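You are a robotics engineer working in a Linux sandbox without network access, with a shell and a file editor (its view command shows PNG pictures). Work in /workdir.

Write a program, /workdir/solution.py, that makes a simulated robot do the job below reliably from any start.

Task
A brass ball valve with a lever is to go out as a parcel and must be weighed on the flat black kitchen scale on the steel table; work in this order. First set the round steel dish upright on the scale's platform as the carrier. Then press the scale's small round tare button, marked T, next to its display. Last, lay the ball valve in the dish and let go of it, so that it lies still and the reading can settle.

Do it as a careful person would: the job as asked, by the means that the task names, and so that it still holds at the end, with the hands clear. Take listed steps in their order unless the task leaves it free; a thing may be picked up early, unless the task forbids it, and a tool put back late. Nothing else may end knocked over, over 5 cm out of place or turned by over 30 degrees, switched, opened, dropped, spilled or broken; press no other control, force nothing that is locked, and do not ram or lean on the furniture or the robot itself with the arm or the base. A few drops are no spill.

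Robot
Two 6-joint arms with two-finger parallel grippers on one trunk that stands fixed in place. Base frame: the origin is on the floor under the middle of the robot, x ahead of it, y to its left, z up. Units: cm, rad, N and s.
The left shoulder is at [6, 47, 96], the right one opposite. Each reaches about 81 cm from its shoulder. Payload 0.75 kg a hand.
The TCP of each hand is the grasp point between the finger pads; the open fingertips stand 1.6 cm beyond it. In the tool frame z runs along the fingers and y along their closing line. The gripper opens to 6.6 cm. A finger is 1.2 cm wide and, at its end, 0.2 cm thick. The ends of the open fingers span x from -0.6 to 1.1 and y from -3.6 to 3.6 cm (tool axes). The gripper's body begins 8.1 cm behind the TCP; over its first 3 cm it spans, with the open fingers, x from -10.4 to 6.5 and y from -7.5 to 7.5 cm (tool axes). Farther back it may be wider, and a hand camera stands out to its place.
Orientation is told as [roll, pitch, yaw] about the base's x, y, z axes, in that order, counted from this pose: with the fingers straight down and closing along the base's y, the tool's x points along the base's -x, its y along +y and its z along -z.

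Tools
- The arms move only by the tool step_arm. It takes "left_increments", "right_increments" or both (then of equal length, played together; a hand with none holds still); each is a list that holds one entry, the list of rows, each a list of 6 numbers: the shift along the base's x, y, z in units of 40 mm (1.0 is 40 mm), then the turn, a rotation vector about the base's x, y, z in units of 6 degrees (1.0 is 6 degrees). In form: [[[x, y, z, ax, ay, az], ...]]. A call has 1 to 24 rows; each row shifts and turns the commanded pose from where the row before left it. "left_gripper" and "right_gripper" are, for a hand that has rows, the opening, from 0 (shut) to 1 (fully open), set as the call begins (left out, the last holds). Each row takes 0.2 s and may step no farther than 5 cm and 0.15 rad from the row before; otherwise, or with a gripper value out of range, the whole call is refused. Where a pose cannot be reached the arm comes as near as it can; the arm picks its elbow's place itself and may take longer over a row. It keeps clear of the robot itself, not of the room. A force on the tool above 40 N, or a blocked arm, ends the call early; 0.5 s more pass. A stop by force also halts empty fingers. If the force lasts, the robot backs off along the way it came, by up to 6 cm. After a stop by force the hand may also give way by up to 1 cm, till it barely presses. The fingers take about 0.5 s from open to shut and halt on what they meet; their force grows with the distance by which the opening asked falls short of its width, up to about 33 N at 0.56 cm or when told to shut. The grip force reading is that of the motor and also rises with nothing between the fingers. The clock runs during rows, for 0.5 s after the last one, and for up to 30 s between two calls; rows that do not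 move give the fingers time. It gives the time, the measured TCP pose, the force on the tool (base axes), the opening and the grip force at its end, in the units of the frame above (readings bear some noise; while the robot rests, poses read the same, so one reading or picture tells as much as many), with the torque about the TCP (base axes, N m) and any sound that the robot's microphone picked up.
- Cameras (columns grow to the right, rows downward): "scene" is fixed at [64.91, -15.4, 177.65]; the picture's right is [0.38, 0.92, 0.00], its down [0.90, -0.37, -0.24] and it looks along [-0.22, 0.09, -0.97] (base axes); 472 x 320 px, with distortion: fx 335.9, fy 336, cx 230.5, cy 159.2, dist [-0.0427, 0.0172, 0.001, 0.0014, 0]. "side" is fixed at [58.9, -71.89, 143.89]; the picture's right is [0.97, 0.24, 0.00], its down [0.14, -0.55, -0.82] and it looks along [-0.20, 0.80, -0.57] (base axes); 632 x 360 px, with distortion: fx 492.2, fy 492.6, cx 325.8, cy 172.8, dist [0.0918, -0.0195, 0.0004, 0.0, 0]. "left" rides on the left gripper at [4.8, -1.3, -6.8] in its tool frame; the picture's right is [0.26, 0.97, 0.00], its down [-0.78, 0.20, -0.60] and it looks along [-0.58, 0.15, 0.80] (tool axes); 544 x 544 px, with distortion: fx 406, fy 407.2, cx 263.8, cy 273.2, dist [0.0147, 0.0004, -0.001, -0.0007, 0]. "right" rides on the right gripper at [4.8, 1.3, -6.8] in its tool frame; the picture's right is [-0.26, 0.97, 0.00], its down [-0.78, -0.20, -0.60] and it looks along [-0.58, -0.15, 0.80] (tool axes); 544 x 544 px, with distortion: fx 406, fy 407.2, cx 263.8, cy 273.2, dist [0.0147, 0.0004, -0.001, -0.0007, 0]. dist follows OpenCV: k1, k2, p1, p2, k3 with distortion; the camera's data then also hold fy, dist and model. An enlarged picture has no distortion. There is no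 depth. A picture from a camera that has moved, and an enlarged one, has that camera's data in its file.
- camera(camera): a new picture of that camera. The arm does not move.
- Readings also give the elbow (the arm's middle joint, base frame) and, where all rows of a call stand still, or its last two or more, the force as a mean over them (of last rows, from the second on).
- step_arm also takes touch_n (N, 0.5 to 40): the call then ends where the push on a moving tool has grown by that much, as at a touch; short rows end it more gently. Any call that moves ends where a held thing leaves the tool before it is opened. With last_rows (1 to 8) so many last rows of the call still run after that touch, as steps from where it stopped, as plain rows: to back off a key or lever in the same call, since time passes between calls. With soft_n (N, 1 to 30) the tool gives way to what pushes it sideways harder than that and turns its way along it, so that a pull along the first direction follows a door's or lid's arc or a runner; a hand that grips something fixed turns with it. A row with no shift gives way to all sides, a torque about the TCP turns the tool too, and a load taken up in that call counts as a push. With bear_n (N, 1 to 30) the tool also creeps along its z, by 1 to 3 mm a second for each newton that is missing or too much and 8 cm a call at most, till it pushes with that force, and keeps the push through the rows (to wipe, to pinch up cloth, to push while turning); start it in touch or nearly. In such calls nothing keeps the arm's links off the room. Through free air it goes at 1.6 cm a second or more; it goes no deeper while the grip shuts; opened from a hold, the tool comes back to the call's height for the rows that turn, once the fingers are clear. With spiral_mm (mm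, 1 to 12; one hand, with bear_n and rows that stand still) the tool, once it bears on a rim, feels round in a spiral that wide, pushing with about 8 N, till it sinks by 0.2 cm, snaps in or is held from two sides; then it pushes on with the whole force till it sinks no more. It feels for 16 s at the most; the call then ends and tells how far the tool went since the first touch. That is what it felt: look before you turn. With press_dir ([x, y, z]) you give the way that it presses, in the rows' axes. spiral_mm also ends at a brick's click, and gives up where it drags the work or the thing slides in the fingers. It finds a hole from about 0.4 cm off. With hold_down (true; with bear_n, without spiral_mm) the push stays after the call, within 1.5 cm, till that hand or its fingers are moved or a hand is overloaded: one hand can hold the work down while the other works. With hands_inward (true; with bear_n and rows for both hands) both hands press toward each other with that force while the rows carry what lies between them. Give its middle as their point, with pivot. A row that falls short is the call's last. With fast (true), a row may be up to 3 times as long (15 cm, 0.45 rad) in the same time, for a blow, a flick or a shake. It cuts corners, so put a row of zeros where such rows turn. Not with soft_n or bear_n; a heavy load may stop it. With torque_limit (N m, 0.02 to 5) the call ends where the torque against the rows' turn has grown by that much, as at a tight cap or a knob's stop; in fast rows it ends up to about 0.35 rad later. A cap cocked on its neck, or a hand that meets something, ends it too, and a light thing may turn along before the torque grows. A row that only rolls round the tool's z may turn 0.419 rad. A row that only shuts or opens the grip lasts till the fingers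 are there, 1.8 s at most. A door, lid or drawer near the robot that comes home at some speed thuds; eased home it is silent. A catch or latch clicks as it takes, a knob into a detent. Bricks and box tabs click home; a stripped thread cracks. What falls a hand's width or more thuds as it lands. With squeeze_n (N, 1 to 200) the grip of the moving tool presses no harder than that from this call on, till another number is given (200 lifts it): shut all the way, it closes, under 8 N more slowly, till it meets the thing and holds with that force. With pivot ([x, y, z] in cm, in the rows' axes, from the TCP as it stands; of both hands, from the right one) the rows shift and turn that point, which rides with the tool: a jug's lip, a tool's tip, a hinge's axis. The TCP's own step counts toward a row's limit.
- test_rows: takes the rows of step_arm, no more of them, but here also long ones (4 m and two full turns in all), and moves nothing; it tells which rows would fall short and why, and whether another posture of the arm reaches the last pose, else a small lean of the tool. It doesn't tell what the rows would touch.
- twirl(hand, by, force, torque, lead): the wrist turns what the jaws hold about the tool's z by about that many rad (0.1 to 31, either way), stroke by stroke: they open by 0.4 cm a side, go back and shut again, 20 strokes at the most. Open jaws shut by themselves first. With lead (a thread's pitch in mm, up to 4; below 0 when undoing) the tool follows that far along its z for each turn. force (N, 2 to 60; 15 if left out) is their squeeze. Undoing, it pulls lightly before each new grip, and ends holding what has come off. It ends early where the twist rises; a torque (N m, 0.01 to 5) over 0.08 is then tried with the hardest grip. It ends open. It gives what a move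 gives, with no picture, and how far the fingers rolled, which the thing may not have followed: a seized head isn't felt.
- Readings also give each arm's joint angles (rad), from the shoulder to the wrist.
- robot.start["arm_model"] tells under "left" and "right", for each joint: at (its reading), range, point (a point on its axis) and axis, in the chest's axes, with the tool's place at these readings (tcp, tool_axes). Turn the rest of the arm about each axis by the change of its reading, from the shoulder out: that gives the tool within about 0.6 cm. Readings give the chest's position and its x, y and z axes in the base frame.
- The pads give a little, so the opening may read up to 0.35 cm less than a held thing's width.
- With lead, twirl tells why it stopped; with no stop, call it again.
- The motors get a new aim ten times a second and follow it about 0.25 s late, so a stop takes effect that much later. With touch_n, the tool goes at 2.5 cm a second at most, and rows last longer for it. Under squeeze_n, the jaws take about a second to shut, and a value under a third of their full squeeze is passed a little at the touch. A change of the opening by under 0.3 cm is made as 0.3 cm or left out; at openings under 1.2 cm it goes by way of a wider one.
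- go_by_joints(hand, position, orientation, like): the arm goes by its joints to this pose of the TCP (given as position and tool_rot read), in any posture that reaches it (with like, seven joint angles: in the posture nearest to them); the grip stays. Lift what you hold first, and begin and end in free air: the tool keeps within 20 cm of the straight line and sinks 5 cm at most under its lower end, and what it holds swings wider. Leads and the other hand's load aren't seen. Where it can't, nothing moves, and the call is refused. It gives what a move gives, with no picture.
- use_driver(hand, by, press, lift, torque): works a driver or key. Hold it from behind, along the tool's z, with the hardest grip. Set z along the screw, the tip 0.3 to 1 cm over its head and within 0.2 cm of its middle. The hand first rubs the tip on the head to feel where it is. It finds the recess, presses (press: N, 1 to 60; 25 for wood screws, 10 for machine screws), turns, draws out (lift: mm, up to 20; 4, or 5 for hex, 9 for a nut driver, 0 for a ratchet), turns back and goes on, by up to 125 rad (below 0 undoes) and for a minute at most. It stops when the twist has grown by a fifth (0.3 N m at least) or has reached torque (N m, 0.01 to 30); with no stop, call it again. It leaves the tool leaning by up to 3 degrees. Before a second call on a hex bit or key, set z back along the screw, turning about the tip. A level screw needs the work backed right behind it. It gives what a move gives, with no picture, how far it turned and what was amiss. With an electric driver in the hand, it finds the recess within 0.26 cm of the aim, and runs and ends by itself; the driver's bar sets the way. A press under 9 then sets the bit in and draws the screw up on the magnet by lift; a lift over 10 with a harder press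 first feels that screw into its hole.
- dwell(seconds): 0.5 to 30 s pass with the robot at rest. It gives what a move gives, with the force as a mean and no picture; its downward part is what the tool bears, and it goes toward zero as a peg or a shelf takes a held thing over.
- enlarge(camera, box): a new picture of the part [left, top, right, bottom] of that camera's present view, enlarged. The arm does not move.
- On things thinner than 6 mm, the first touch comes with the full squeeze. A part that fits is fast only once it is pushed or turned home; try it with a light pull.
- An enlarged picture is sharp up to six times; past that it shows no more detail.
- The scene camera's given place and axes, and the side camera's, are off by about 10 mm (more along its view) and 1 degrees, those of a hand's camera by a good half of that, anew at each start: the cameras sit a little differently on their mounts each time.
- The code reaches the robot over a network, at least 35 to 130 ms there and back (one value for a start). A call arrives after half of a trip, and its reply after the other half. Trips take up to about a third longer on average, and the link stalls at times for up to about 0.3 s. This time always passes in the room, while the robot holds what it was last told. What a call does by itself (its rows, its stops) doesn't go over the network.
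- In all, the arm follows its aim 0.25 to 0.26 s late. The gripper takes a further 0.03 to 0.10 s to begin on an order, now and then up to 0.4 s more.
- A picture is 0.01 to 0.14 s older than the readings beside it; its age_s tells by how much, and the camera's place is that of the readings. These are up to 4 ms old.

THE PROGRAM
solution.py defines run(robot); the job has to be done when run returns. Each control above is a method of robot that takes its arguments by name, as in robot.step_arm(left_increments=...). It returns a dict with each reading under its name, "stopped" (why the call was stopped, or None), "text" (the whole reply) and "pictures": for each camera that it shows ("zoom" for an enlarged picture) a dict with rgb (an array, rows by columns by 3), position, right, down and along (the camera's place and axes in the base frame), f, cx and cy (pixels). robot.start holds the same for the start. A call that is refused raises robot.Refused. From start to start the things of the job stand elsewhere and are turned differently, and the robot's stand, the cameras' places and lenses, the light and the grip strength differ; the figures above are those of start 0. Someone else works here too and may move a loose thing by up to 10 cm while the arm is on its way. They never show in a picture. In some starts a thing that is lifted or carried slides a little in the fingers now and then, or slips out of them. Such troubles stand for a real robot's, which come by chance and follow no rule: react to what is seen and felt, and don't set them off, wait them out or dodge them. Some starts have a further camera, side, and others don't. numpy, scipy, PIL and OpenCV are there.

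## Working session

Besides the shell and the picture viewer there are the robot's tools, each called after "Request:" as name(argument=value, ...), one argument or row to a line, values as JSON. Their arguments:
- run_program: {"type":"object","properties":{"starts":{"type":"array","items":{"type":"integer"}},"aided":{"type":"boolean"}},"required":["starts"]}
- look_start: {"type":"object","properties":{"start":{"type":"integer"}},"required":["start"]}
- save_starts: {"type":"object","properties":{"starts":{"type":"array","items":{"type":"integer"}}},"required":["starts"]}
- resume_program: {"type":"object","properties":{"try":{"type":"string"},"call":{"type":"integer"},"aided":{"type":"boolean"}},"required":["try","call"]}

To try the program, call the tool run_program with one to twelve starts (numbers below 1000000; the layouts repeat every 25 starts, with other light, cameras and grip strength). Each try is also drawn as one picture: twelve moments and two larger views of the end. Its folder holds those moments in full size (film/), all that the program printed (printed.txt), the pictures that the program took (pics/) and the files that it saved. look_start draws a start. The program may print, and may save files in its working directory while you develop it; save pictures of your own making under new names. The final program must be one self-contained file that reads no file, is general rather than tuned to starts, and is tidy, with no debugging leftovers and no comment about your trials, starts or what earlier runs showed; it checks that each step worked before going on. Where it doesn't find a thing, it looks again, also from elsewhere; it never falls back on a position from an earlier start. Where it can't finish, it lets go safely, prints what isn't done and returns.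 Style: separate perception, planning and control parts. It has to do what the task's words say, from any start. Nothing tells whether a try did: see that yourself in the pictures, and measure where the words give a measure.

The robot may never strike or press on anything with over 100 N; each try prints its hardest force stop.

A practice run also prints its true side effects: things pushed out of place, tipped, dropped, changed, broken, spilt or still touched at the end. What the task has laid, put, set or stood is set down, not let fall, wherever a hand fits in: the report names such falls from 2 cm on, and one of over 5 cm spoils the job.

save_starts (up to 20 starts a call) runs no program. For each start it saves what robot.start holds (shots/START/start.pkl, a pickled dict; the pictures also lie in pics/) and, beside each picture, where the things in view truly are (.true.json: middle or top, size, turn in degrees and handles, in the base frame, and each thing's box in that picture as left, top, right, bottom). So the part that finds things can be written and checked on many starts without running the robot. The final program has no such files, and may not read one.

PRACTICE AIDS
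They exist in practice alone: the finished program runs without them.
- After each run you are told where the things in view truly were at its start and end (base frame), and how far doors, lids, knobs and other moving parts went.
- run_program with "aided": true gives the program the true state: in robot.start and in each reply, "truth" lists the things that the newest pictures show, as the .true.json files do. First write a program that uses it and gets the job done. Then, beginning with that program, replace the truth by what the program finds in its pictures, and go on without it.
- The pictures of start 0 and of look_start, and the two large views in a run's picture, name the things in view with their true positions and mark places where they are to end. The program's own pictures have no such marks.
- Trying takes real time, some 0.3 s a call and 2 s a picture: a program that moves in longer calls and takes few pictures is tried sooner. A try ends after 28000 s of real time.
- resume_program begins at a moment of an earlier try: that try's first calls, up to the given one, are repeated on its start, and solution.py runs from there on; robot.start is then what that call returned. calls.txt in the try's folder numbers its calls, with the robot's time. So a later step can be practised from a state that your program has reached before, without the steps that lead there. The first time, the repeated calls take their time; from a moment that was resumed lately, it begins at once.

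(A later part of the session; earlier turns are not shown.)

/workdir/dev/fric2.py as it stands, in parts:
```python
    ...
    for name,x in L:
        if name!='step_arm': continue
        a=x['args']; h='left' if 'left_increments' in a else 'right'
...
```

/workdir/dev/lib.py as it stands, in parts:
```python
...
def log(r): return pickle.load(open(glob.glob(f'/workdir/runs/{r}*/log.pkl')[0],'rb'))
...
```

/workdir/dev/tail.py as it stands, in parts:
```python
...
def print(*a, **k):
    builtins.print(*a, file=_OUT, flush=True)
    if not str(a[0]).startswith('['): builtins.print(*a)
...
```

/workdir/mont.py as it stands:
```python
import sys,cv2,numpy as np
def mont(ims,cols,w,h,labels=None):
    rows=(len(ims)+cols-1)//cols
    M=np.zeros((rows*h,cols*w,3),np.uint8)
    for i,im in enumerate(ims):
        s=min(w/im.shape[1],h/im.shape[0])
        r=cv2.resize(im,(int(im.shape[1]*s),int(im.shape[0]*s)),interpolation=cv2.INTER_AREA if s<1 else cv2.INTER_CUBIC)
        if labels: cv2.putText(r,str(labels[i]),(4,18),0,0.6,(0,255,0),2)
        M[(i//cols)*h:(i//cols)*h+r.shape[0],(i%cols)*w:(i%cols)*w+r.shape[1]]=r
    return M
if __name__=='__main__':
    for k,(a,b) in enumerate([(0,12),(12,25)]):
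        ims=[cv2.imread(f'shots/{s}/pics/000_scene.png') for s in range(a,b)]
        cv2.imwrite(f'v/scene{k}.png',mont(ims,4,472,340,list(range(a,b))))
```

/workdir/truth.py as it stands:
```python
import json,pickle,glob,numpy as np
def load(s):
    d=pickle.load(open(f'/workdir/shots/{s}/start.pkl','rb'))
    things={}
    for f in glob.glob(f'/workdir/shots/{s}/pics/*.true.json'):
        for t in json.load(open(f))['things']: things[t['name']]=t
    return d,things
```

View /workdir/v/f.png

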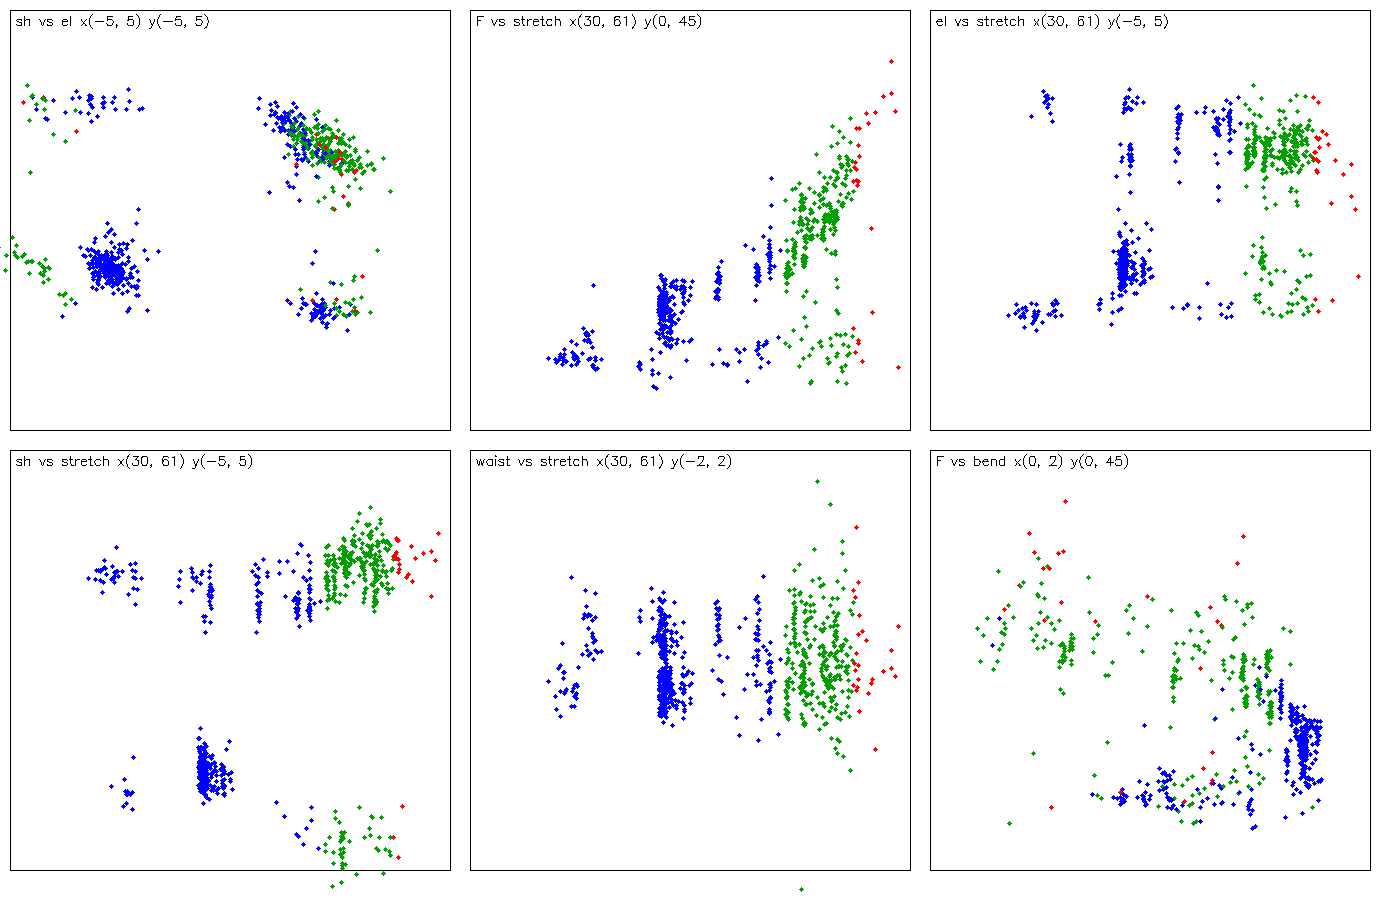

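```bash
cd /workdir; cut -c1-230 runs/009_start15/trace.txt | grep -v "sight(scale\|sight(dish" | sed -n '48,112p' | sed 's/stopped in row \(.\+\) (right hand).*/row \1/'
```

```text
[49 93s]   follow(left, dish) -> Sighting([39.36 -9.64 85.07] yaw 0 tilt 0 cam [0.14 0.55 0.  ] score 0.90) (0.1s) | true [39.5, -9.5, 87.1] yaw -104.0 tilt 0
[50 95s]   move(1..[36.25 -3.36 88.27] yaw -150 tilt 15, 0.80) -> None (0.0s) left err [ 0.07  0.2  -0.1 ] F [2.1, -6.4, 6.0] w 4.20
[51 95s]   follow(left, dish) -> Sighting([39.34 -9.6  84.94] yaw 0 tilt 0 cam [0.04 0.45 0.  ] score 0.84) (0.1s) | true [39.5, -9.5, 87.1] yaw -104.0 tilt 0
[52]   opening left 0.0 w 0.31 | true [39.9, -9.0, 87.1] yaw -97.0 tilt 0
[53 98s]   move(1..[36.25 -3.36 90.47] yaw -150 tilt 19, 0.70) -> None (0.0s) left err [-0.01  0.03 -0.62] F [14.0, -22.1, -0.4] w 0.24| true [40.1, -9.1, 87.9] yaw -96.0 tilt 4
[53 98s] > put(left, Grip(dish at [-3.2   6.24  3.35] lean 15 askew 0 open 4.2), [54.04 15.9  86.43] yaw 0 tilt 0, True)
[55 105s]   move(2..[50.84 22.13 91.98] yaw -150 tilt 19, 1.60, 0.70) -> None (0.0s) left err [-0.22 -0.03  0.01] F [13.2, -6.7, -7.8] w 0.24| true [54.8, 16.4, 90.4] yaw -96.0 tilt 1
[56 106s]   move(1..[50.84 22.13 90.88] yaw -150 tilt 19, 0.70) -> None (0.0s) left err [-0.03  0.04  0.34] F [4.5, -1.4, 3.8] w 0.24| true [55.2, 16.6, 89.7] yaw -95.0 tilt 1
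[60 110s]   feel_down(2.60, 0.60) -> True (0.0s) [50.98 22.17 90.35] yaw -150 tilt 20 F [1.9, 1.3, 11.8] w 0.24
[62]   opening left 4.2 w 4.25 | true [55.3, 16.5, 88.9] yaw -96.0 tilt 0
[63 116s]   move(1..[50.01 23.56 96.91] yaw -150 tilt 20, 1.00) -> None (0.0s) left err [ 0.29 -0.3   0.43] F [-2.0, -0.4, -8.4] w 4.25
[63 116s] > survey()
[64 119s]   move(2..[ 29.  33. 110.] yaw 180 tilt 0, 3.00, inf) -> None (0.0s) left err [0.07 0.   1.41] F [10.3, -4.3, 5.3] w 4.25
[65]   opening left 6.6 w 6.60 
[66 121s]   sight(valve, view, 0.00) -> Sighting([ 73.66 -16.26  86.4 ] yaw 42 tilt 0 cam [0. 0. 0.] score 0.91) (0.6s) | true [74.1, -15.7, 87.2] yaw 42.0 tilt 0
[66 121s]   plan_handling(dish, False) -> Transfer(left Grip(dish at [0.35 7.   3.35] lean 15 askew -0 open 4.2) to [54.03 15.89 86.41] yaw 0 tilt 0 final True cost 0.0) (0.2s) 
[66 121s] > inspect(left, dish)
[67 125s]   move(2..[ 46.41  20.12 104.43] yaw 148 tilt 5, 3.00, inf) -> None (0.0s) left err [ 0.31  0.1  -0.97] F [-19.5, 13.7, -10.1] w 6.60
[68 125s]   plan_handling(dish, False, left) -> Transfer(left Grip(dish at [0.35 7.   3.35] lean 15 askew -0 open 4.2) to [54.03 15.89 86.41] yaw 0 tilt 0 final True cost 0.0) (0.2s) 
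[68 125s] > take(left, Grip(dish at [0.35 7.   3.35] lean 15 askew -0 open 4.2))
[69]   opening left 4.2 w 4.20 
[70 130s]   move(2..[55.5  24.91 96.78] yaw 180 tilt 15, 3.00, inf) -> None (0.0s) left err [-0.25 -0.08 -0.27] F [-24.2, 8.6, -5.5] w 4.20
[71 130s]   follow(left, dish) -> Sighting([54.71 16.71 86.58] yaw 0 tilt 0 cam [ 0.22 -0.22  0.02] score 0.83) (0.1s) | true [55.3, 16.5, 88.9] yaw -96.0 tilt 0
[72 132s]   move(1..[55.5  24.2  93.13] yaw 180 tilt 15, 0.80) -> None (0.0s) left err [-0.05  0.19 -0.09] F [5.3, -2.2, 6.9] w 4.20
[73 132s]   follow(left, dish) -> Sighting([54.72 16.68 86.49] yaw 0 tilt 0 cam [ 0.34 -0.16  0.02] score 0.81) (0.0s) | true [55.3, 16.5, 88.9] yaw -96.0 tilt 0
[74 134s]   move(1..[55.5  23.62 90.15] yaw 180 tilt 15, 0.80) -> None (0.0s) left err [-0.09 -0.13 -0.08] F [5.9, -0.8, 6.4] w 4.20
[75 134s]   follow(left, dish) -> Sighting([54.76 16.63 86.48] yaw 0 tilt 0 cam [ 0.03 -0.16  0.02] score 0.83) (0.1s) | true [55.3, 16.5, 88.9] yaw -96.0 tilt 0
[76]   opening left 0.0 w 0.31 | true [55.3, 16.5, 88.9] yaw -96.0 tilt 0
[78 138s]   move(1..[55.5  23.62 92.35] yaw 180 tilt 19, 0.70) -> None (0.0s) left err [0.14 0.1  0.38] F [21.2, -8.2, -1.8] w 0.24| true [55.1, 16.5, 90.7] yaw -101.0 tilt 1
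[78 138s] > put(left, Grip(dish at [0.35 7.   3.35] lean 15 askew -0 open 4.2), [54.03 15.89 86.41] yaw 0 tilt 0, True)
[79 140s]   move(2..[54.38 22.89 91.96] yaw 180 tilt 19, 1.60, 0.70) -> None (0.0s) left err [-0.03  0.1  -0.28] F [26.4, -9.1, -2.8] w 0.24| true [53.8, 15.8, 89.6] yaw -101.0 tilt 2
[80 141s]   move(1..[54.38 22.89 90.86] yaw 180 tilt 19, 0.70) -> None (0.0s) left err [-0.17  0.01  0.12] F [6.9, -1.2, 3.0] w 0.24| true [53.7, 15.6, 89.0] yaw -101.0 tilt 1
[83 144s]   feel_down(2.60, 0.60) -> True (0.0s) [54.33 22.9  90.74] yaw -180 tilt 19 F [6.6, 0.0, 13.5] w 0.24
[85]   opening left 4.2 w 4.25 | true [53.8, 15.6, 88.9] yaw -101.0 tilt 0
[86 149s]   move(1..[54.28 24.47 97.37] yaw -180 tilt 20, 1.00) -> None (0.0s) left err [ 0.33 -0.25  0.55] F [-3.9, 0.0, -8.5] w 4.25
[86 149s] > survey()
[87 152s]   move(2..[ 29.  33. 110.] yaw 180 tilt 0, 3.00, inf) -> None (0.0s) left err [ 0.21 -0.17  1.53] F [11.9, -6.9, 8.2] w 4.25
[88]   opening left 6.6 w 6.60 
[89 154s]   sight(valve, view, 0.00) -> Sighting([ 73.63 -16.27  86.39] yaw 42 tilt 0 cam [0. 0. 0.] score 0.91) (0.7s) | true [74.1, -15.7, 87.2] yaw 42.0 tilt 0
[89 154s] > tare()
[90 158s]   move(2..[39.91 17.06 99.02] yaw 123 tilt 0, 3.00, inf) -> None (0.0s) left err [-0.15  0.04 -0.72] F [-14.9, 14.2, -6.8] w 6.60
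[92]   opening left 0.0 w 0.00 
[93 163s]   move(2..[43.87 10.34 91.92] yaw 121 tilt 0, 3.00, inf) -> None (0.0s) left err [-0.02  0.27 -0.37] F [-19.1, 18.8, -3.5] w 0.00
[94 164s]   move(1..[43.87 10.34 89.42] yaw 121 tilt 0, 0.70) -> None (0.0s) left err [-0.2   0.   -0.08] F [5.3, -4.6, 6.3] w 0.00
   !! heard 97 click
[97 167s]   feel_down(2.00, 0.80) -> True (0.0s) [43.67 10.22 88.39] yaw 121 tilt 0 F [4.0, -4.3, 6.8] w 0.00
[98 169s]   move(1..[43.87 10.34 92.42] yaw 121 tilt 0, 1.00) -> None (0.0s) left err [ 0.09 -0.08 -0.35] F [-3.2, 2.1, -9.5] w 0.00
[99 173s]   move(2..[ 29.  33. 110.] yaw 180 tilt 0, 3.00, inf) -> None (0.0s) left err [ 0.31 -0.16  1.55] F [10.2, -8.3, 7.4] w 0.00
[100]   opening left 6.6 w 6.60 
[101 175s]   display_is_zero() -> True (0.5s) 
[101 175s] > survey()
[102 175s]   sight(valve, view, 0.00) -> Sighting([ 73.64 -16.28  86.4 ] yaw 42 tilt 0 cam [0. 0. 0.] score 0.91) (0.7s) | true [74.1, -15.7, 87.2] yaw 42.0 tilt 0
[102 175s]   plan_handling(valve, False) -> Transfer(right Grip(valve at [-3.26  0.18  0.54] lean 56 askew -30 open 6.6) to [39.06 -0.5  86.4 ] yaw -15 tilt 0 final False cost 13.9) (2.4s) 
[102 175s] > inspect(right, valve)
[103 182s]   move(2..[ 55.83 -29.06 107.17] yaw -164 tilt 20, 3.00, inf) -> None (0.0s) right err [ 0.05  0.02 -0.92] F [-24.3, -7.5, -11.2] w 6.60
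[104 182s]   note_bottle(1..view) -> None (0.2s) [ 73.6  -27.8   84.65] yaw 100 tilt 0| true [72.0, -28.0, 96.2] yaw -90.0 tilt 0 skew {'left': array([-3.31,  1.11, -3.79]), 'right': array([-2.66, -3.25, -0.01])}
[105 185s]   move(2..[ 63.44 -19.12  95.48] yaw -156 tilt 30, 3.00, inf) -> None (0.0s) right err [-0.32 -0.25 -0.44] F [-25.7, -12.8, -4.0] w 6.60
[106 185s]   sight(valve, view, 0.03) -> Sighting([ 74.62 -15.89  86.85] yaw 40 tilt 0 cam [0.13 1.03 1.15] score 0.90) (0.3s) | true [74.1, -15.7, 87.2] yaw 42.0 tilt 0
[106 185s]   plan_handling(valve, False, right) -> Transfer(right Grip(valve at [-3.22  0.1   0.58] lean 49 askew -20 open 6.6) to [39.06  1.5  86.4 ] yaw 0 tilt 0 final False cost 9.9) (1.9s) 
[106 185s] > take(right, Grip(valve at [-3.22  0.1   0.58] lean 49 askew -20 open 6.6))
[107 189s]   move(2..[ 68.52 -19.13  92.51] yaw -160 tilt 49, 3.00, inf) -> None (0.0s) right err [-0.14 -0.05 -0.33] F [-22.9, -10.1, 1.9] w 6.60
[108 189s]   follow(right, valve) -> Sighting([ 74.73 -16.81  86.95] yaw 37 tilt 0 cam [0.03 0.02 0.08] score 0.85) (0.1s) | true [74.1, -15.7, 87.2] yaw 42.0 tilt 0
[109 191s]   move(1..[ 70.46 -19.13  89.81] yaw -163 tilt 49, 0.80) -> None (0.0s) right err [-0.04 -0.17 -0.18] F [-26.6, -12.3, 0.6] w 6.60
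[110 191s]   follow(right, valve) -> Sighting([ 74.43 -16.98  86.87] yaw 36 tilt 0 cam [-0.03  0.01  0.  ] score 0.86) (0.1s) | true [74.1, -15.7, 87.2] yaw 42.0 tilt 0
[111 193s]   move(1..[ 71.75 -18.78  87.46] yaw -164 tilt 49, 0.80) -> None (0.0s) right err [-0.09 -0.01 -0.17] F [-24.0, -11.4, 2.7] w 6.60
```

```bash
cd /workdir; cut -c1-230 runs/009_start24/trace.txt | grep -v "sight(scale\|sight(dish" | sed -n '10,50p'| sed 's/stopped in row \(.\+\) (right hand).*/row \1/'; cat > /tmp/a.py <<'EOF'
exec(open('/workdir/dev/lib.py').read())
for s in range(25):
    d,T=load(s); v=T['ball valve']; c=np.array(v['centre']); di=np.array(T['steel parts dish']['centre']); sc=np.array(T['kitchen scale']['centre'])
    o=[]
    for sy in (47,-47):
        off=c[:2]-(6,sy); b=np.degrees(np.arctan2(off[1],off[0])); o.append('%5.1f %4.0f'%(np.linalg.norm(off),(v['yaw']-b+180)%360-180))
    print('%2d'%s,'valve',c[:2],'L',o[0],'R',o[1],'| dish',di[:2],'%.0f %.0f'%(np.linalg.norm(di[:2]-(6,47)),np.linalg.norm(di[:2]-(6,-47))),'| scale',sc[:2],'%.0f %.0f'%(np.linalg.norm(sc[:2]+(1.8,0)-(6,47)),np.linalg.norm(sc[:2]+(1.8,0)-(6,-47))))
EOF
python /tmp/a.py
```

```text
[11 28s]   move(2..[ 29. -33. 110.] yaw 180 tilt 0, 3.00, inf) -> None (0.0s) right err [ 0.17 -0.05  0.95] F [10.8, 8.3, 7.1] w 6.60
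[13 28s] > survey()
[14 28s]   sight(valve, view, 0.00) -> Sighting([ 70.87 -31.64  86.52] yaw -54 tilt 0 cam [0. 0. 0.] score 0.95) (0.7s) | true [71.8, -30.9, 87.2] yaw -52.0 tilt 0
[16 28s]   note_bottle(4..view) -> None (1.1s) [ 70.8  -43.    84.77] yaw 100 tilt 0 skew {'left': array([-1.99, -0.17,  1.17]), 'right': array([ 5.45,  1.59, -3.01])}
[16 28s]   plan_handling(dish, False) -> Transfer(right Grip(dish at [-4.7  -5.2   3.35] lean 15 askew -0 open 4.2) to [53.74  2.35 86.58] yaw 0 tilt 0 final True cost 0.1) (0.2s) 
[16 28s] > inspect(right, dish)
[17 35s]   move(2..[ 38.49 -24.73 102.47] yaw -149 tilt 0, 3.00, inf) -> None (0.0s) right err [-0.16  0.02 -0.67] F [-13.0, -10.5, -6.7] w 6.60
[18 35s]   plan_handling(dish, False, right) -> Transfer(right Grip(dish at [-4.7  -5.2   3.35] lean 15 askew -0 open 4.2) to [53.74  2.35 86.58] yaw 0 tilt 0 final True cost 0.1) (0.2s) 
[18 35s] > take(right, Grip(dish at [-4.7  -5.2   3.35] lean 15 askew -0 open 4.2))
[19]   opening right 4.2 w 4.20 
[20 42s]   move(2..[ 40.34 -30.51  95.17] yaw 135 tilt 15, 3.00, inf) -> None (0.0s) right err [ 0.03 -0.07  0.47] F [13.5, 7.3, 1.8] w 4.20
[21 42s]   follow(right, dish) -> Sighting([ 45.41 -23.92  84.54] yaw 0 tilt 0 cam [-0.41 -0.42 -0.04] score 0.86) (0.0s) | true [45.6, -23.8, 87.1] yaw -82.0 tilt 0
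[22 44s]   move(1..[ 40.84 -30.01  91.53] yaw 135 tilt 15, 0.80) -> None (0.0s) right err [-0.01 -0.08 -0.33] F [3.2, 0.7, 7.0] w 4.20
[23 44s]   follow(right, dish) -> Sighting([ 45.8  -24.37  85.68] yaw 0 tilt 0 cam [ 0.19 -0.05 -0.01] score 0.00) (0.1s) | true [41.2, -27.9, 87.1] yaw -81.0 tilt 0
[24 46s]   move(1..[ 41.25 -29.6   88.54] yaw 135 tilt 15, 0.80) -> None (0.0s) right err [-0.07 -0.09 -0.09] F [2.4, 0.8, 7.7] w 4.20
[25 46s]   follow(right, dish) -> Sighting([ 46.02 -24.55  85.1 ] yaw 0 tilt 0 cam [ 0.12 -0.08  0.01] score 0.00) (0.1s) | true [41.2, -27.9, 87.1] yaw -81.0 tilt 0
[26]   opening right 0.0 w 0.00 | true [41.2, -27.9, 87.1] yaw -81.0 tilt 0
Setback: the fingers don't hold the dish
[26 48s] > recover()
[27 50s]   move(1..[ 40.18 -30.53  95.01] yaw 135 tilt 15, 1.00) -> None (0.0s) right err [-0.01  0.07  0.11] F [-0.4, 0.1, -9.5] w 0.00
[27 50s] > survey()
[28 53s]   move(2..[ 29. -33. 110.] yaw 180 tilt 0, 3.00, inf) -> None (0.0s) right err [0.31 0.18 0.45] F [0.9, -0.5, -8.8] w 0.00
[29]   opening right 6.6 w 6.60 
[30 55s]   sight(valve, view, 0.00) -> Sighting([ 70.86 -31.64  86.52] yaw -54 tilt 0 cam [0. 0. 0.] score 0.95) (0.2s) | true [71.8, -30.9, 87.2] yaw -52.0 tilt 0
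[30 55s]   plan_handling(dish, False) -> Transfer(right Grip(dish at [ 2.15 -6.67  3.35] lean 15 askew -0 open 4.2) to [53.74  2.35 86.59] yaw -60 tilt 0 final True cost 0.1) (0.1s) 
[30 55s] > inspect(right, dish)
[31 59s]   move(2..[ 33.78 -28.54 102.44] yaw -151 tilt 0, 3.00, inf) -> None (0.0s) right err [-0.13 -0.09 -0.35] F [-3.2, -1.6, 3.0] w 6.60
[32 59s]   plan_handling(dish, False, right) -> Transfer(right Grip(dish at [-1.47 -6.85  3.35] lean 15 askew 0 open 4.2) to [53.74  2.35 86.59] yaw -30 tilt 0 final True cost 0.1) (0.2s) 
[32 59s] > take(right, Grip(dish at [-1.47 -6.85  3.35] lean 15 askew 0 open 4.2))
[33]   opening right 4.2 w 4.20 
[34 65s]   move(2..[ 39.76 -36.62  95.23] yaw 165 tilt 15, 3.00, inf) -> None (0.0s) right err [-0.03 -0.03 -0.04] F [2.3, 0.7, 7.8] w 4.20
[35 65s]   follow(right, dish) -> Sighting([ 41.7  -28.56  84.73] yaw 0 tilt 0 cam [0.17 0.09 0.01] score 0.28) (0.0s) | true [41.2, -27.9, 87.1] yaw -81.0 tilt 0
[36 67s]   move(1..[ 39.95 -35.93  91.58] yaw 165 tilt 15, 0.80) -> None (0.0s) right err [-0.16  0.19 -0.14] F [3.0, 0.6, 7.1] w 4.20
[37 67s]   follow(right, dish) -> Sighting([ 41.73 -28.63  85.63] yaw 0 tilt 0 cam [0.04 0.15 0.01] score 0.30) (0.0s) | true [41.2, -27.9, 87.1] yaw -81.0 tilt 0
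[38 68s]   move(1..[ 40.1  -35.37  88.6 ] yaw 165 tilt 15, 0.80) -> None (0.0s) right err [-0.08 -0.08  0.01] F [3.2, 0.2, 7.0] w 4.20
[39 68s]   follow(right, dish) -> Sighting([ 41.68 -28.65  85.47] yaw 0 tilt 0 cam [ 0.21 -0.1   0.01] score 0.25) (0.0s) | true [41.2, -27.9, 87.1] yaw -81.0 tilt 0
[40]   opening right 0.0 w 0.28 | true [42.2, -28.4, 87.1] yaw -92.0 tilt 0
[41 72s]   move(1..[ 40.1  -35.37  90.8 ] yaw 165 tilt 19, 0.70) -> None (0.0s) right err [-0.11 -0.03 -0.27] F [-2.3, 1.0, -14.3] w 0.24| true [42.4, -28.8, 88.9] yaw -93.0 tilt 2
[41 72s] > put(right, Grip(dish at [-1.47 -6.85  3.35] lean 15 askew 0 open 4.2), [53.74  2.35 86.59] yaw -30 tilt 0, True)
   !! stopped at call 45 row 2
Setback: the right arm was stopped: row 2
 0 valve [ 70.8 -18. ] L  91.8 -130 R  71.0  161 | dish [ 39.5 -23.2] 78 41 | scale [52.  11.2] 60 75
 1 valve [ 65.5 -14.4] L  85.5   61 R  67.8  -14 | dish [ 40.8 -11.1] 68 50 | scale [52.  13.4] 58 77
 2 valve [61.6  7.3] L  68.3   -8 R  77.7  -88 | dish [38.7 -8. ] 64 51 | scale [52.  23.4] 53 85
 3 valve [ 75.  -17.4] L  94.4   89 R  75.1   23 | dish [ 41.3 -21.8] 77 43 | scale [57.  8.] 66 76
 4 valve [ 58.4 -30. ] L  93.1   55 R  55.1  -19 | dish [ 41.6 -22.7] 78 43 | scale [52.  11.2] 60 75
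 5 valve [61.4 -9.7] L  79.3 -110 R  66.8  170 | dish [ 38.1 -20.4] 75 42 | scale [48. 13.] 55 74
 6 valve [ 66.3 -13.3] L  85.3  -75 R  69.1 -149 | dish [48.3 -4.9] 67 60 | scale [52.  15.6] 57 79
 7 valve [67.8 -7.7] L  82.5  167 R  73.2   93 | dish [ 43.7 -15.1] 73 49 | scale [52.   8.9] 61 74
 8 valve [ 65.7 -12.1] L  84.0   72 R  69.2   -3 | dish [ 37.5 -25.8] 79 38 | scale [48.3  8. ] 59 70
 9 valve [ 71.2 -18.6] L  92.5  -91 R  71.1 -160 | dish [ 49.  -17.3] 77 52 | scale [52.  8.] 62 73
10 valve [ 53.2 -12.4] L  75.9   81 R  58.5   -7 | dish [44.1  0.9] 60 61 | scale [57.  21.7] 59 87
11 valve [ 60.3 -15.5] L  82.8  151 R  62.8   72 | dish [ 42.5 -14.9] 72 49 | scale [63.  8.] 71 81
12 valve [ 66.5 -14.1] L  86.0   57 R  68.9  -17 | dish [ 45.8 -11.5] 71 53 | scale [52.  11.8] 59 76
13 valve [ 75.3 -17.5] L  94.7  126 R  75.3   60 | dish [ 48.1 -18.5] 78 51 | scale [58.1  8. ] 67 77
14 valve [ 55.5 -11.1] L  76.3   17 R  61.1  -69 | dish [40.3  1. ] 57 59 | scale [52. 19.] 55 81
15 valve [ 74.1 -15.7] L  92.6   85 R  74.9   17 | dish [ 40.9 -13.1] 69 49 | scale [52. 16.] 57 79
16 valve [65.1 -7.5] L  80.4   96 R  71.1   19 | dish [45.3 -5.5] 66 57 | scale [48.7 18. ] 53 79
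17 valve [ 56.1 -13.2] L  78.3  -38 R  60.4 -122 | dish [37.7 -5.6] 61 52 | scale [52.  21.8] 54 84
18 valve [62.6 -5.3] L  77.1 -155 R  70.3  126 | dish [39.8 -4.8] 62 54 | scale [52.  28.6] 51 89
19 valve [62.3 -4.4] L  76.2   79 R  70.6   -0 | dish [40.7 -5.3] 63 54 | scale [52.  23.8] 53 85
20 valve [64.   8.9] L  69.4   35 R  80.6  -42 | dish [49.2 -5. ] 68 60 | scale [52.  27.4] 52 88
21 valve [66.2 -8.5] L  81.9   31 R  71.5  -45 | dish [ 40.6 -18.4] 74 45 | scale [52.   7.4] 62 72
22 valve [ 68.3 -10.3] L  84.6   43 R  72.3  -31 | dish [ 39.7 -17.1] 72 45 | scale [59.8  8. ] 68 78
23 valve [65.4  3.3] L  73.7  -84 R  77.8 -160 | dish [ 44.4 -14.6] 73 50 | scale [57.4 18. ] 61 84
24 valve [ 71.8 -30.9] L 102.0   -2 R  67.7  -66 | dish [ 45.6 -23.8] 81 46 | scale [52.   2.5] 65 69
```

```bash
cd /workdir; cut -c1-230 runs/009_start15/trace.txt | grep -v "sight(scale\|sight(dish" | sed -n '113,135p' | sed 's/stopped in row \(.\+\) (right hand).*/row \1/'; echo ......;  cut -c1-230 runs/009_start24/trace.txt | grep -v "sight(scale\|sight(dish" | sed -n '51,62p'| sed 's/stopped in row \(.\+\) (right hand).*/row \1/'; python - <<'EOF'
exec(open('/workdir/dev/lib.py').read())
for r,ns in (('009_start15',(114,115,116)),('009_start24',(44,45,46)),('009_start7',(90,91))):
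    for name,x in log(r):
        if x['n'] in ns and name=='step_arm':
            rows=np.array(x['args']['right_increments'][0]); print(r,x['n'],len(rows),'first rows cm',(rows[:5,:3]*4).round(2).tolist()); print('   ',x['text'][:900].replace('\n',' | '))
EOF
```

```text
[112 193s]   follow(right, valve) -> Sighting([ 74.86 -16.68  86.79] yaw 36 tilt 0 cam [-0.    0.03  0.02] score 0.82) (0.1s) | true [74.1, -15.7, 87.2] yaw 42.0 tilt 0
[113 194s]   move(1..[ 72.18 -18.48  87.37] yaw -164 tilt 49, 0.60) -> None (0.0s) right err [ 0.02  0.07 -0.07] F [-31.1, -15.8, 1.6] w 6.60
[114]   opening right 0.0 w 2.55 | true [74.6, -16.4, 87.2] yaw 17.0 tilt 0
   !! stopped at call 116 row 3
Setback: the right arm was stopped: row 3
[116 198s] > recover()
[119 202s]   move(1..[ 72.18 -18.48  88.47] yaw -164 tilt 49, 0.70) -> None (0.0s) right err [-0.21 -0.14 -1.06] F [1.5, 1.1, -11.7] w 2.55| true [74.4, -16.7, 87.3] yaw 17.0 tilt 1
[121 204s]   feel_down(2.60, 0.60) -> True (0.0s) [ 72.1  -18.53  87.45] yaw -164 tilt 49 F [10.0, 3.9, 1.2] w 2.55
[123]   opening right 6.6 w 6.56 | true [74.8, -16.5, 87.2] yaw 17.0 tilt 0
[124 208s]   move(1..[ 68.72 -19.43  93.23] yaw -165 tilt 49, 1.00) -> None (0.0s) right err [0.57 0.22 1.6 ] F [29.0, 14.7, 0.3] w 6.56
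[124 208s] > survey()
[125 213s]   move(2..[ 29. -33. 110.] yaw 180 tilt 0, 3.00, inf) -> None (0.0s) right err [0.28 0.09 2.85] F [12.4, 6.4, 7.6] w 6.56
[126 213s]   sight(valve, view, 0.00) -> Sighting([ 74.25 -17.1   86.4 ] yaw 17 tilt 0 cam [0. 0. 0.] score 0.92) (0.7s) | true [74.8, -16.5, 87.2] yaw 17.0 tilt 0
[126 213s]   plan_handling(valve, False) -> Transfer(right Grip(valve at [-3.23  0.05  0.58] lean 49 askew -10 open 6.6) to [39.06  1.5  86.4 ] yaw 0 tilt 0 final False cost 3.7) (2.0s) 
[126 213s] > inspect(right, valve)
[127 220s]   move(2..[ 57.01 -29.29 107.17] yaw -164 tilt 20, 3.00, inf) -> None (0.0s) right err [ 0.01  0.06 -0.63] F [-24.6, -7.9, -12.1] w 6.56
[128 220s]   note_bottle(1..view) -> None (0.2s) [ 73.2  -27.8   84.65] yaw 100 tilt 0| true [72.0, -28.0, 95.8] yaw None tilt None skew {'left': array([-3.31,  1.11, -3.79]), 'right': array([-2.66, -3.25, -0.01])}
[129 222s]   move(2..[ 63.32 -20.1   94.54] yaw -156 tilt 35, 3.00, inf) -> None (0.0s) right err [-0.28 -0.1  -0.46] F [-18.8, -9.0, -0.5] w 6.56
[130 222s]   sight(valve, view, 0.03) -> Sighting([ 75.01 -17.32  86.99] yaw 15 tilt 0 cam [0.18 1.24 0.75] score 0.95) (0.4s) | true [74.8, -16.5, 87.2] yaw 17.0 tilt 0
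[130 222s]   plan_handling(valve, False, right) -> Transfer(right Grip(valve at [-3.24  0.    0.58] lean 49 askew 0 open 5.0) to [39.06  1.5  86.4 ] yaw 0 tilt 0 final False cost 5.0) (1.7s) 
[130 222s] > take(right, Grip(valve at [-3.24  0.    0.58] lean 49 askew 0 open 5.0))
[131]   opening right 5.0 w 4.95 
[132 228s]   move(2..[ 68.25 -19.17  92.66] yaw -165 tilt 49, 3.00, inf) -> None (0.0s) right err [-0.05  0.09 -0.18] F [-24.9, -11.9, -0.7] w 4.95
......
[45 81s] > recover()
[47 88s]   move(2..[ 40.1  -35.37  90.8 ] yaw 165 tilt 19, 1.60, inf) -> None (0.0s) right err [-0.18  0.02  0.47] F [16.3, 4.9, -5.5] w 0.24| true [42.3, -28.6, 89.6] yaw -93.0 tilt 2
[48 89s]   move(1..[ 40.1  -35.37  89.7 ] yaw 165 tilt 19, 0.70) -> None (0.0s) right err [-0.12 -0.12 -0.03] F [2.6, -0.7, 4.3] w 0.24| true [42.4, -28.9, 88.0] yaw -93.0 tilt 2
[53 94s]   feel_down(2.60, 0.60) -> True (0.0s) [ 40.1  -35.38  88.55] yaw 165 tilt 20 F [-5.9, -4.6, 17.7] w 0.24
[55]   opening right 4.2 w 4.24 | true [42.6, -28.8, 87.1] yaw -93.0 tilt 0
[56 98s]   move(1..[ 39.72 -36.95  95.22] yaw 165 tilt 20, 1.00) -> None (0.0s) right err [0.12 0.22 0.5 ] F [0.1, 2.5, -9.1] w 4.24
[56 98s] > survey()
[57 101s]   move(2..[ 29. -33. 110.] yaw 180 tilt 0, 3.00, inf) -> None (0.0s) right err [ 0.13 -0.02  0.42] F [0.7, -1.3, -9.8] w 4.24
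[58]   opening right 6.6 w 6.60 
[59 103s]   sight(valve, view, 0.00) -> Sighting([ 70.88 -31.65  86.52] yaw -54 tilt 0 cam [0. 0. 0.] score 0.95) (0.4s) | true [71.8, -30.9, 87.2] yaw -52.0 tilt 0
[59 103s]   plan_handling(dish, False) -> Transfer(right Grip(dish at [-1.47 -6.85  3.35] lean 15 askew 0 open 4.2) to [53.76  2.44 86.6 ] yaw -30 tilt 0 final True cost 0.1) (0.2s) 
[59 103s] > inspect(right, dish)
009_start15 114 4 first rows cm [[0.0, 0.0, 0.0], [0.0, 0.0, 0.0], [0.0, 0.0, 0.0], [0.0, 0.0, 0.0]]
    clock: 195.5 | left_position: [29.12, 33.04, 111.6] | left_tool_rot: [0.072, -0.047, 0.072] | left_contact_force: [2.5, -1.1, -0.1] | left_mean force: [2.17, -1.72, -0.95] | left_wrist_torque: [-0.12, -0.22, -0.01] | left_gripper_width: 6.6 | left_gripper_force: 0.0 | left_joint angles: [0.607, -0.276, 0.0, 1.679, -0.087, 1.747, 0.663] | left_elbow: [4.0, 48.41, 126.5] | right_position: [72.17, -18.27, 87.32] | right_tool_rot: [0.089, -0.81, 0.208] | right_contact_force: [-12.5, -4.9, 2.9] | right_mean force: [-18.29, -8.82, 2.38] | right_wrist_torque: [-0.23, 0.31, -0.02] | right_gripper_width: 2.55 | right_gripper_force: 25.6 | right_joint angles: [0.429, 0.991, 0.0, 0.794, -0.138, 0.55, 0.271] | right_elbow: [31.8, -35.2, 107.4] | right joints allow a turn about the tool's z of: [2.793, -3.316] | chest position: [0.02, 0.01, 96.01] | chest axes: [[1.0, 0.0, 0.0], [0.0, 1.0, 0.0], [0.0, 0.0, 1.0]]
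009_start15 115 6 first rows cm [[0.24, 0.29, 3.06], [-0.01, -0.05, 0.5], [0.11, -0.33, 0.62], [-0.01, -0.05, 0.5], [-0.01, -0.03, 0.31]]
    clock: 197.3 | left_position: [29.11, 33.05, 111.61] | left_tool_rot: [0.072, -0.047, 0.072] | left_contact_force: [2.4, -1.9, -0.6] | left_wrist_torque: [-0.14, -0.16, -0.01] | left_gripper_width: 6.6 | left_gripper_force: 0.1 | left_joint angles: [0.607, -0.278, 0.0, 1.679, -0.087, 1.747, 0.663] | left_elbow: [4.0, 48.41, 126.5] | right_position: [72.02, -18.43, 87.86] | right_tool_rot: [0.08, -0.787, 0.215] | right_contact_force: [-2.2, -0.5, -10.5] | right_wrist_torque: [0.07, -0.29, 0.0] | right_gripper_width: 2.55 | right_gripper_force: 24.7 | right_joint angles: [0.429, 0.99, 0.0, 0.768, -0.127, 0.602, 0.255] | right_elbow: [31.82, -35.21, 107.49] | right joints allow a turn about the tool's z of: [2.793, -3.316] | chest position: [0.02, 0.01, 96.01] | chest axes: [[1.0, 0.0, -0.0001], [0.0, 1.0, 0.0], [0.0001, 0.0, 1.0]]
009_start15 116 5 first rows cm [[-0.21, -0.09, -0.64], [0.14, 0.04, 0.65], [0.04, -0.02, 0.54], [0.03, -0.01, 0.32], [0.0, 0.0, 0.0]]
    clock: 198.3 | left_position: [29.11, 33.05, 111.61] | left_tool_rot: [0.072, -0.047, 0.072] | left_contact_force: [1.3, -1.4, 2.1] | left_wrist_torque: [0.19, 0.29, 0.05] | left_gripper_width: 6.6 | left_gripper_force: 0.0 | left_joint angles: [0.607, -0.278, 0.0, 1.679, -0.087, 1.747, 0.663] | left_elbow: [4.0, 48.41, 126.5] | right_position: [72.0, -18.52, 87.81] | right_tool_rot: [0.079, -0.785, 0.214] | right_contact_force: [-12.1, -5.6, -2.3] | right_wrist_torque: [0.13, -0.26, 0.08] | right_gripper_width: 2.55 | right_gripper_force: 25.0 | right_joint angles: [0.428, 0.988, 0.0, 0.773, -0.127, 0.6, 0.257] | right_elbow: [31.82, -35.3, 107.6] | right joints allow a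 turn about the tool's z of: [2.793, -3.316] | chest position: [0.02, 0.01, 96.01] | chest axes: [[1.0, 0.0, -0.0001], [0.0, 1.0, 0.0], [0.0001, 0.0, 1.0]] | stops so far: 1, the hardest at 40 N | stopped in row 3 (right hand): the force on the tool passed its li
009_start24 44 3 first rows cm [[-0.11, 0.17, 2.27], [-0.13, 0.15, 0.65], [0.0, 0.0, 0.0]]
    clock: 79.9 | left_position: [28.53, 33.63, 110.82] | left_tool_rot: [0.038, -0.018, -0.019] | left_contact_force: [2.4, -1.3, -0.3] | left_wrist_torque: [-0.01, -0.01, -0.04] | left_gripper_width: 6.6 | left_gripper_force: 0.1 | left_joint angles: [0.567, -0.305, 0.0, 1.73, -0.042, 1.723, 0.541] | left_elbow: [3.2, 48.8, 126.39] | right_position: [48.89, -2.64, 90.85] | right_tool_rot: [0.258, -0.089, -0.722] | right_contact_force: [25.2, 28.3, -2.2] | right_wrist_torque: [-0.52, 0.33, -0.03] | right_gripper_width: 0.24 | right_gripper_force: 32.8 | right_joint angles: [0.827, 0.857, 0.0, 0.75, -0.084, 1.276, 1.553] | right_elbow: [23.99, -27.39, 111.2] | right joints allow a turn about the tool's z of: [1.396, -4.538] | chest position: [0.01, 0.01, 96.0] | chest axes: [[1.0, 0.0, -0.0001], [0.0, 1.0, 0.0], [0.0001, 0.0, 1.0]]
009_start24 45 3 first rows cm [[0.23, -0.23, 0.39], [0.07, -0.11, 0.64], [0.0, 0.0, 0.0]]
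    clock: 80.7 | left_position: [28.53, 33.63, 110.82] | left_tool_rot: [0.038, -0.018, -0.019] | left_contact_force: [2.0, -1.6, 1.0] | left_wrist_torque: [0.17, 0.24, 0.02] | left_gripper_width: 6.6 | left_gripper_force: 0.0 | left_joint angles: [0.567, -0.305, 0.0, 1.73, -0.042, 1.723, 0.541] | left_elbow: [3.2, 48.8, 126.39] | right_position: [48.97, -2.67, 91.13] | right_tool_rot: [0.264, -0.087, -0.726] | right_contact_force: [1.7, 3.0, 0.6] | right_wrist_torque: [-0.04, -0.1, 0.0] | right_gripper_width: 0.24 | right_gripper_force: 33.2 | right_joint angles: [0.826, 0.852, 0.0, 0.75, -0.082, 1.276, 1.553] | right_elbow: [23.9, -27.5, 111.3] | right joints allow a turn about the tool's z of: [1.396, -4.538] | chest position: [0.01, 0.01, 96.0] | chest axes: [[1.0, 0.0, -0.0001], [0.0, 1.0, 0.0], [0.0001, 0.0, 1.0]] | stops so far: 1, the hardest at 40 N | stopped in row 2 (right hand): the force on the tool passed its limit at
009_start24 46 24 first rows cm [[-0.06, -0.79, 1.0], [-0.14, -0.78, 0.06], [-0.15, -0.83, 0.06], [-0.16, -0.9, 0.07], [-0.18, -0.99, 0.08]]
    clock: 86.2 | left_position: [28.53, 33.63, 110.81] | left_tool_rot: [0.038, -0.018, -0.019] | left_contact_force: [1.7, -1.7, 0.7] | left_wrist_torque: [0.13, 0.16, -0.02] | left_gripper_width: 6.6 | left_gripper_force: 0.1 | left_joint angles: [0.567, -0.305, 0.0, 1.731, -0.042, 1.723, 0.541] | left_elbow: [3.2, 48.8, 126.39] | right_position: [40.58, -32.96, 91.32] | right_tool_rot: [0.25, -0.03, -0.241] | right_contact_force: [16.4, 6.0, -6.0] | right_wrist_torque: [-0.25, -0.29, -0.04] | right_gripper_width: 0.24 | right_gripper_force: 33.2 | right_joint angles: [0.278, 0.072, 0.0, 2.016, 0.257, 0.92, 0.372] | right_elbow: [13.81, -44.8, 125.49] | right joints allow a turn about the tool's z of: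 [2.618, -3.316] | chest position: [0.01, 0.01, 96.0] | chest axes: [[1.0, 0.0, 0.0], [0.0, 1.0, 0.0], [0.0, 0.0, 1.0]] | stops so far: 1, the hardest at 40 N
009_start7 90 15 first rows cm [[0.17, 0.11, -0.01], [0.05, 0.39, -0.01], [0.23, 0.18, -0.02], [0.27, 0.22, -0.02], [0.32, 0.25, -0.02]]
    clock: 155.4 | left_position: [29.17, 32.8, 111.57] | left_tool_rot: [-0.033, -0.011, 0.058] | left_contact_force: [3.7, -1.9, -0.5] | left_wrist_torque: [-0.07, -0.11, 0.0] | left_gripper_width: 6.56 | left_gripper_force: 0.0 | left_joint angles: [0.534, -0.291, 0.0, 1.691, 0.023, 1.716, 0.595] | left_elbow: [3.49, 48.51, 126.41] | right_position: [69.83, -8.48, 87.28] | right_tool_rot: [-0.098, -0.857, 0.782] | right_contact_force: [-34.4, -19.3, -0.3] | right_wrist_torque: [0.23, -0.34, -0.07] | right_gripper_width: 0.0 | right_gripper_force: 22.8 | right_joint angles: [0.515, 1.133, 0.0, 0.538, 0.178, 0.623, -0.319] | right_elbow: [31.81, -32.42, 103.31] | right joints allow a turn about the tool's z of: [3.316, -2.618] | chest position: [-0.0, -0.0, 96.02] | chest axes: [[1.0, 0.0, 0.0], [0.0, 1.0, 0.0], [0.0, 0.0, 1.0]]
009_start7 91 10 first rows cm [[-0.02, -0.04, 2.68], [-0.26, -0.14, 0.5], [-0.35, -0.18, 0.66], [-0.42, -0.22, 0.8], [-0.35, -0.63, 0.78]]
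    clock: 156.7 | left_position: [29.17, 32.8, 111.57] | left_tool_rot: [-0.031, -0.011, 0.058] | left_contact_force: [-2.0, 2.2, -4.1] | left_wrist_torque: [-0.21, -0.16, -0.08] | left_gripper_width: 6.56 | left_gripper_force: 0.1 | left_joint angles: [0.536, -0.291, 0.0, 1.691, 0.021, 1.716, 0.595] | left_elbow: [3.49, 48.51, 126.41] | right_position: [69.54, -8.56, 88.21] | right_tool_rot: [-0.103, -0.862, 0.789] | right_contact_force: [-32.8, -17.7, 0.4] | right_wrist_torque: [0.05, -0.27, -0.05] | right_gripper_width: 0.0 | right_gripper_force: 0.1 | right_joint angles: [0.517, 1.089, 0.0, 0.597, 0.187, 0.602, -0.333] | right_elbow: [31.5, -32.51, 104.61] | right joints allow a turn about the tool's z of: [3.316, -2.618] | chest position: [-0.0, -0.0, 96.02] | chest axes: [[1.0, 0.0, 0.0], [0.0, 1.0, 0.0], [0.0, 0.0, 1.0]] | stops so far: 1, the hardest at 40 N | stopped in row 4 (right hand): the force on the tool passed its 
```

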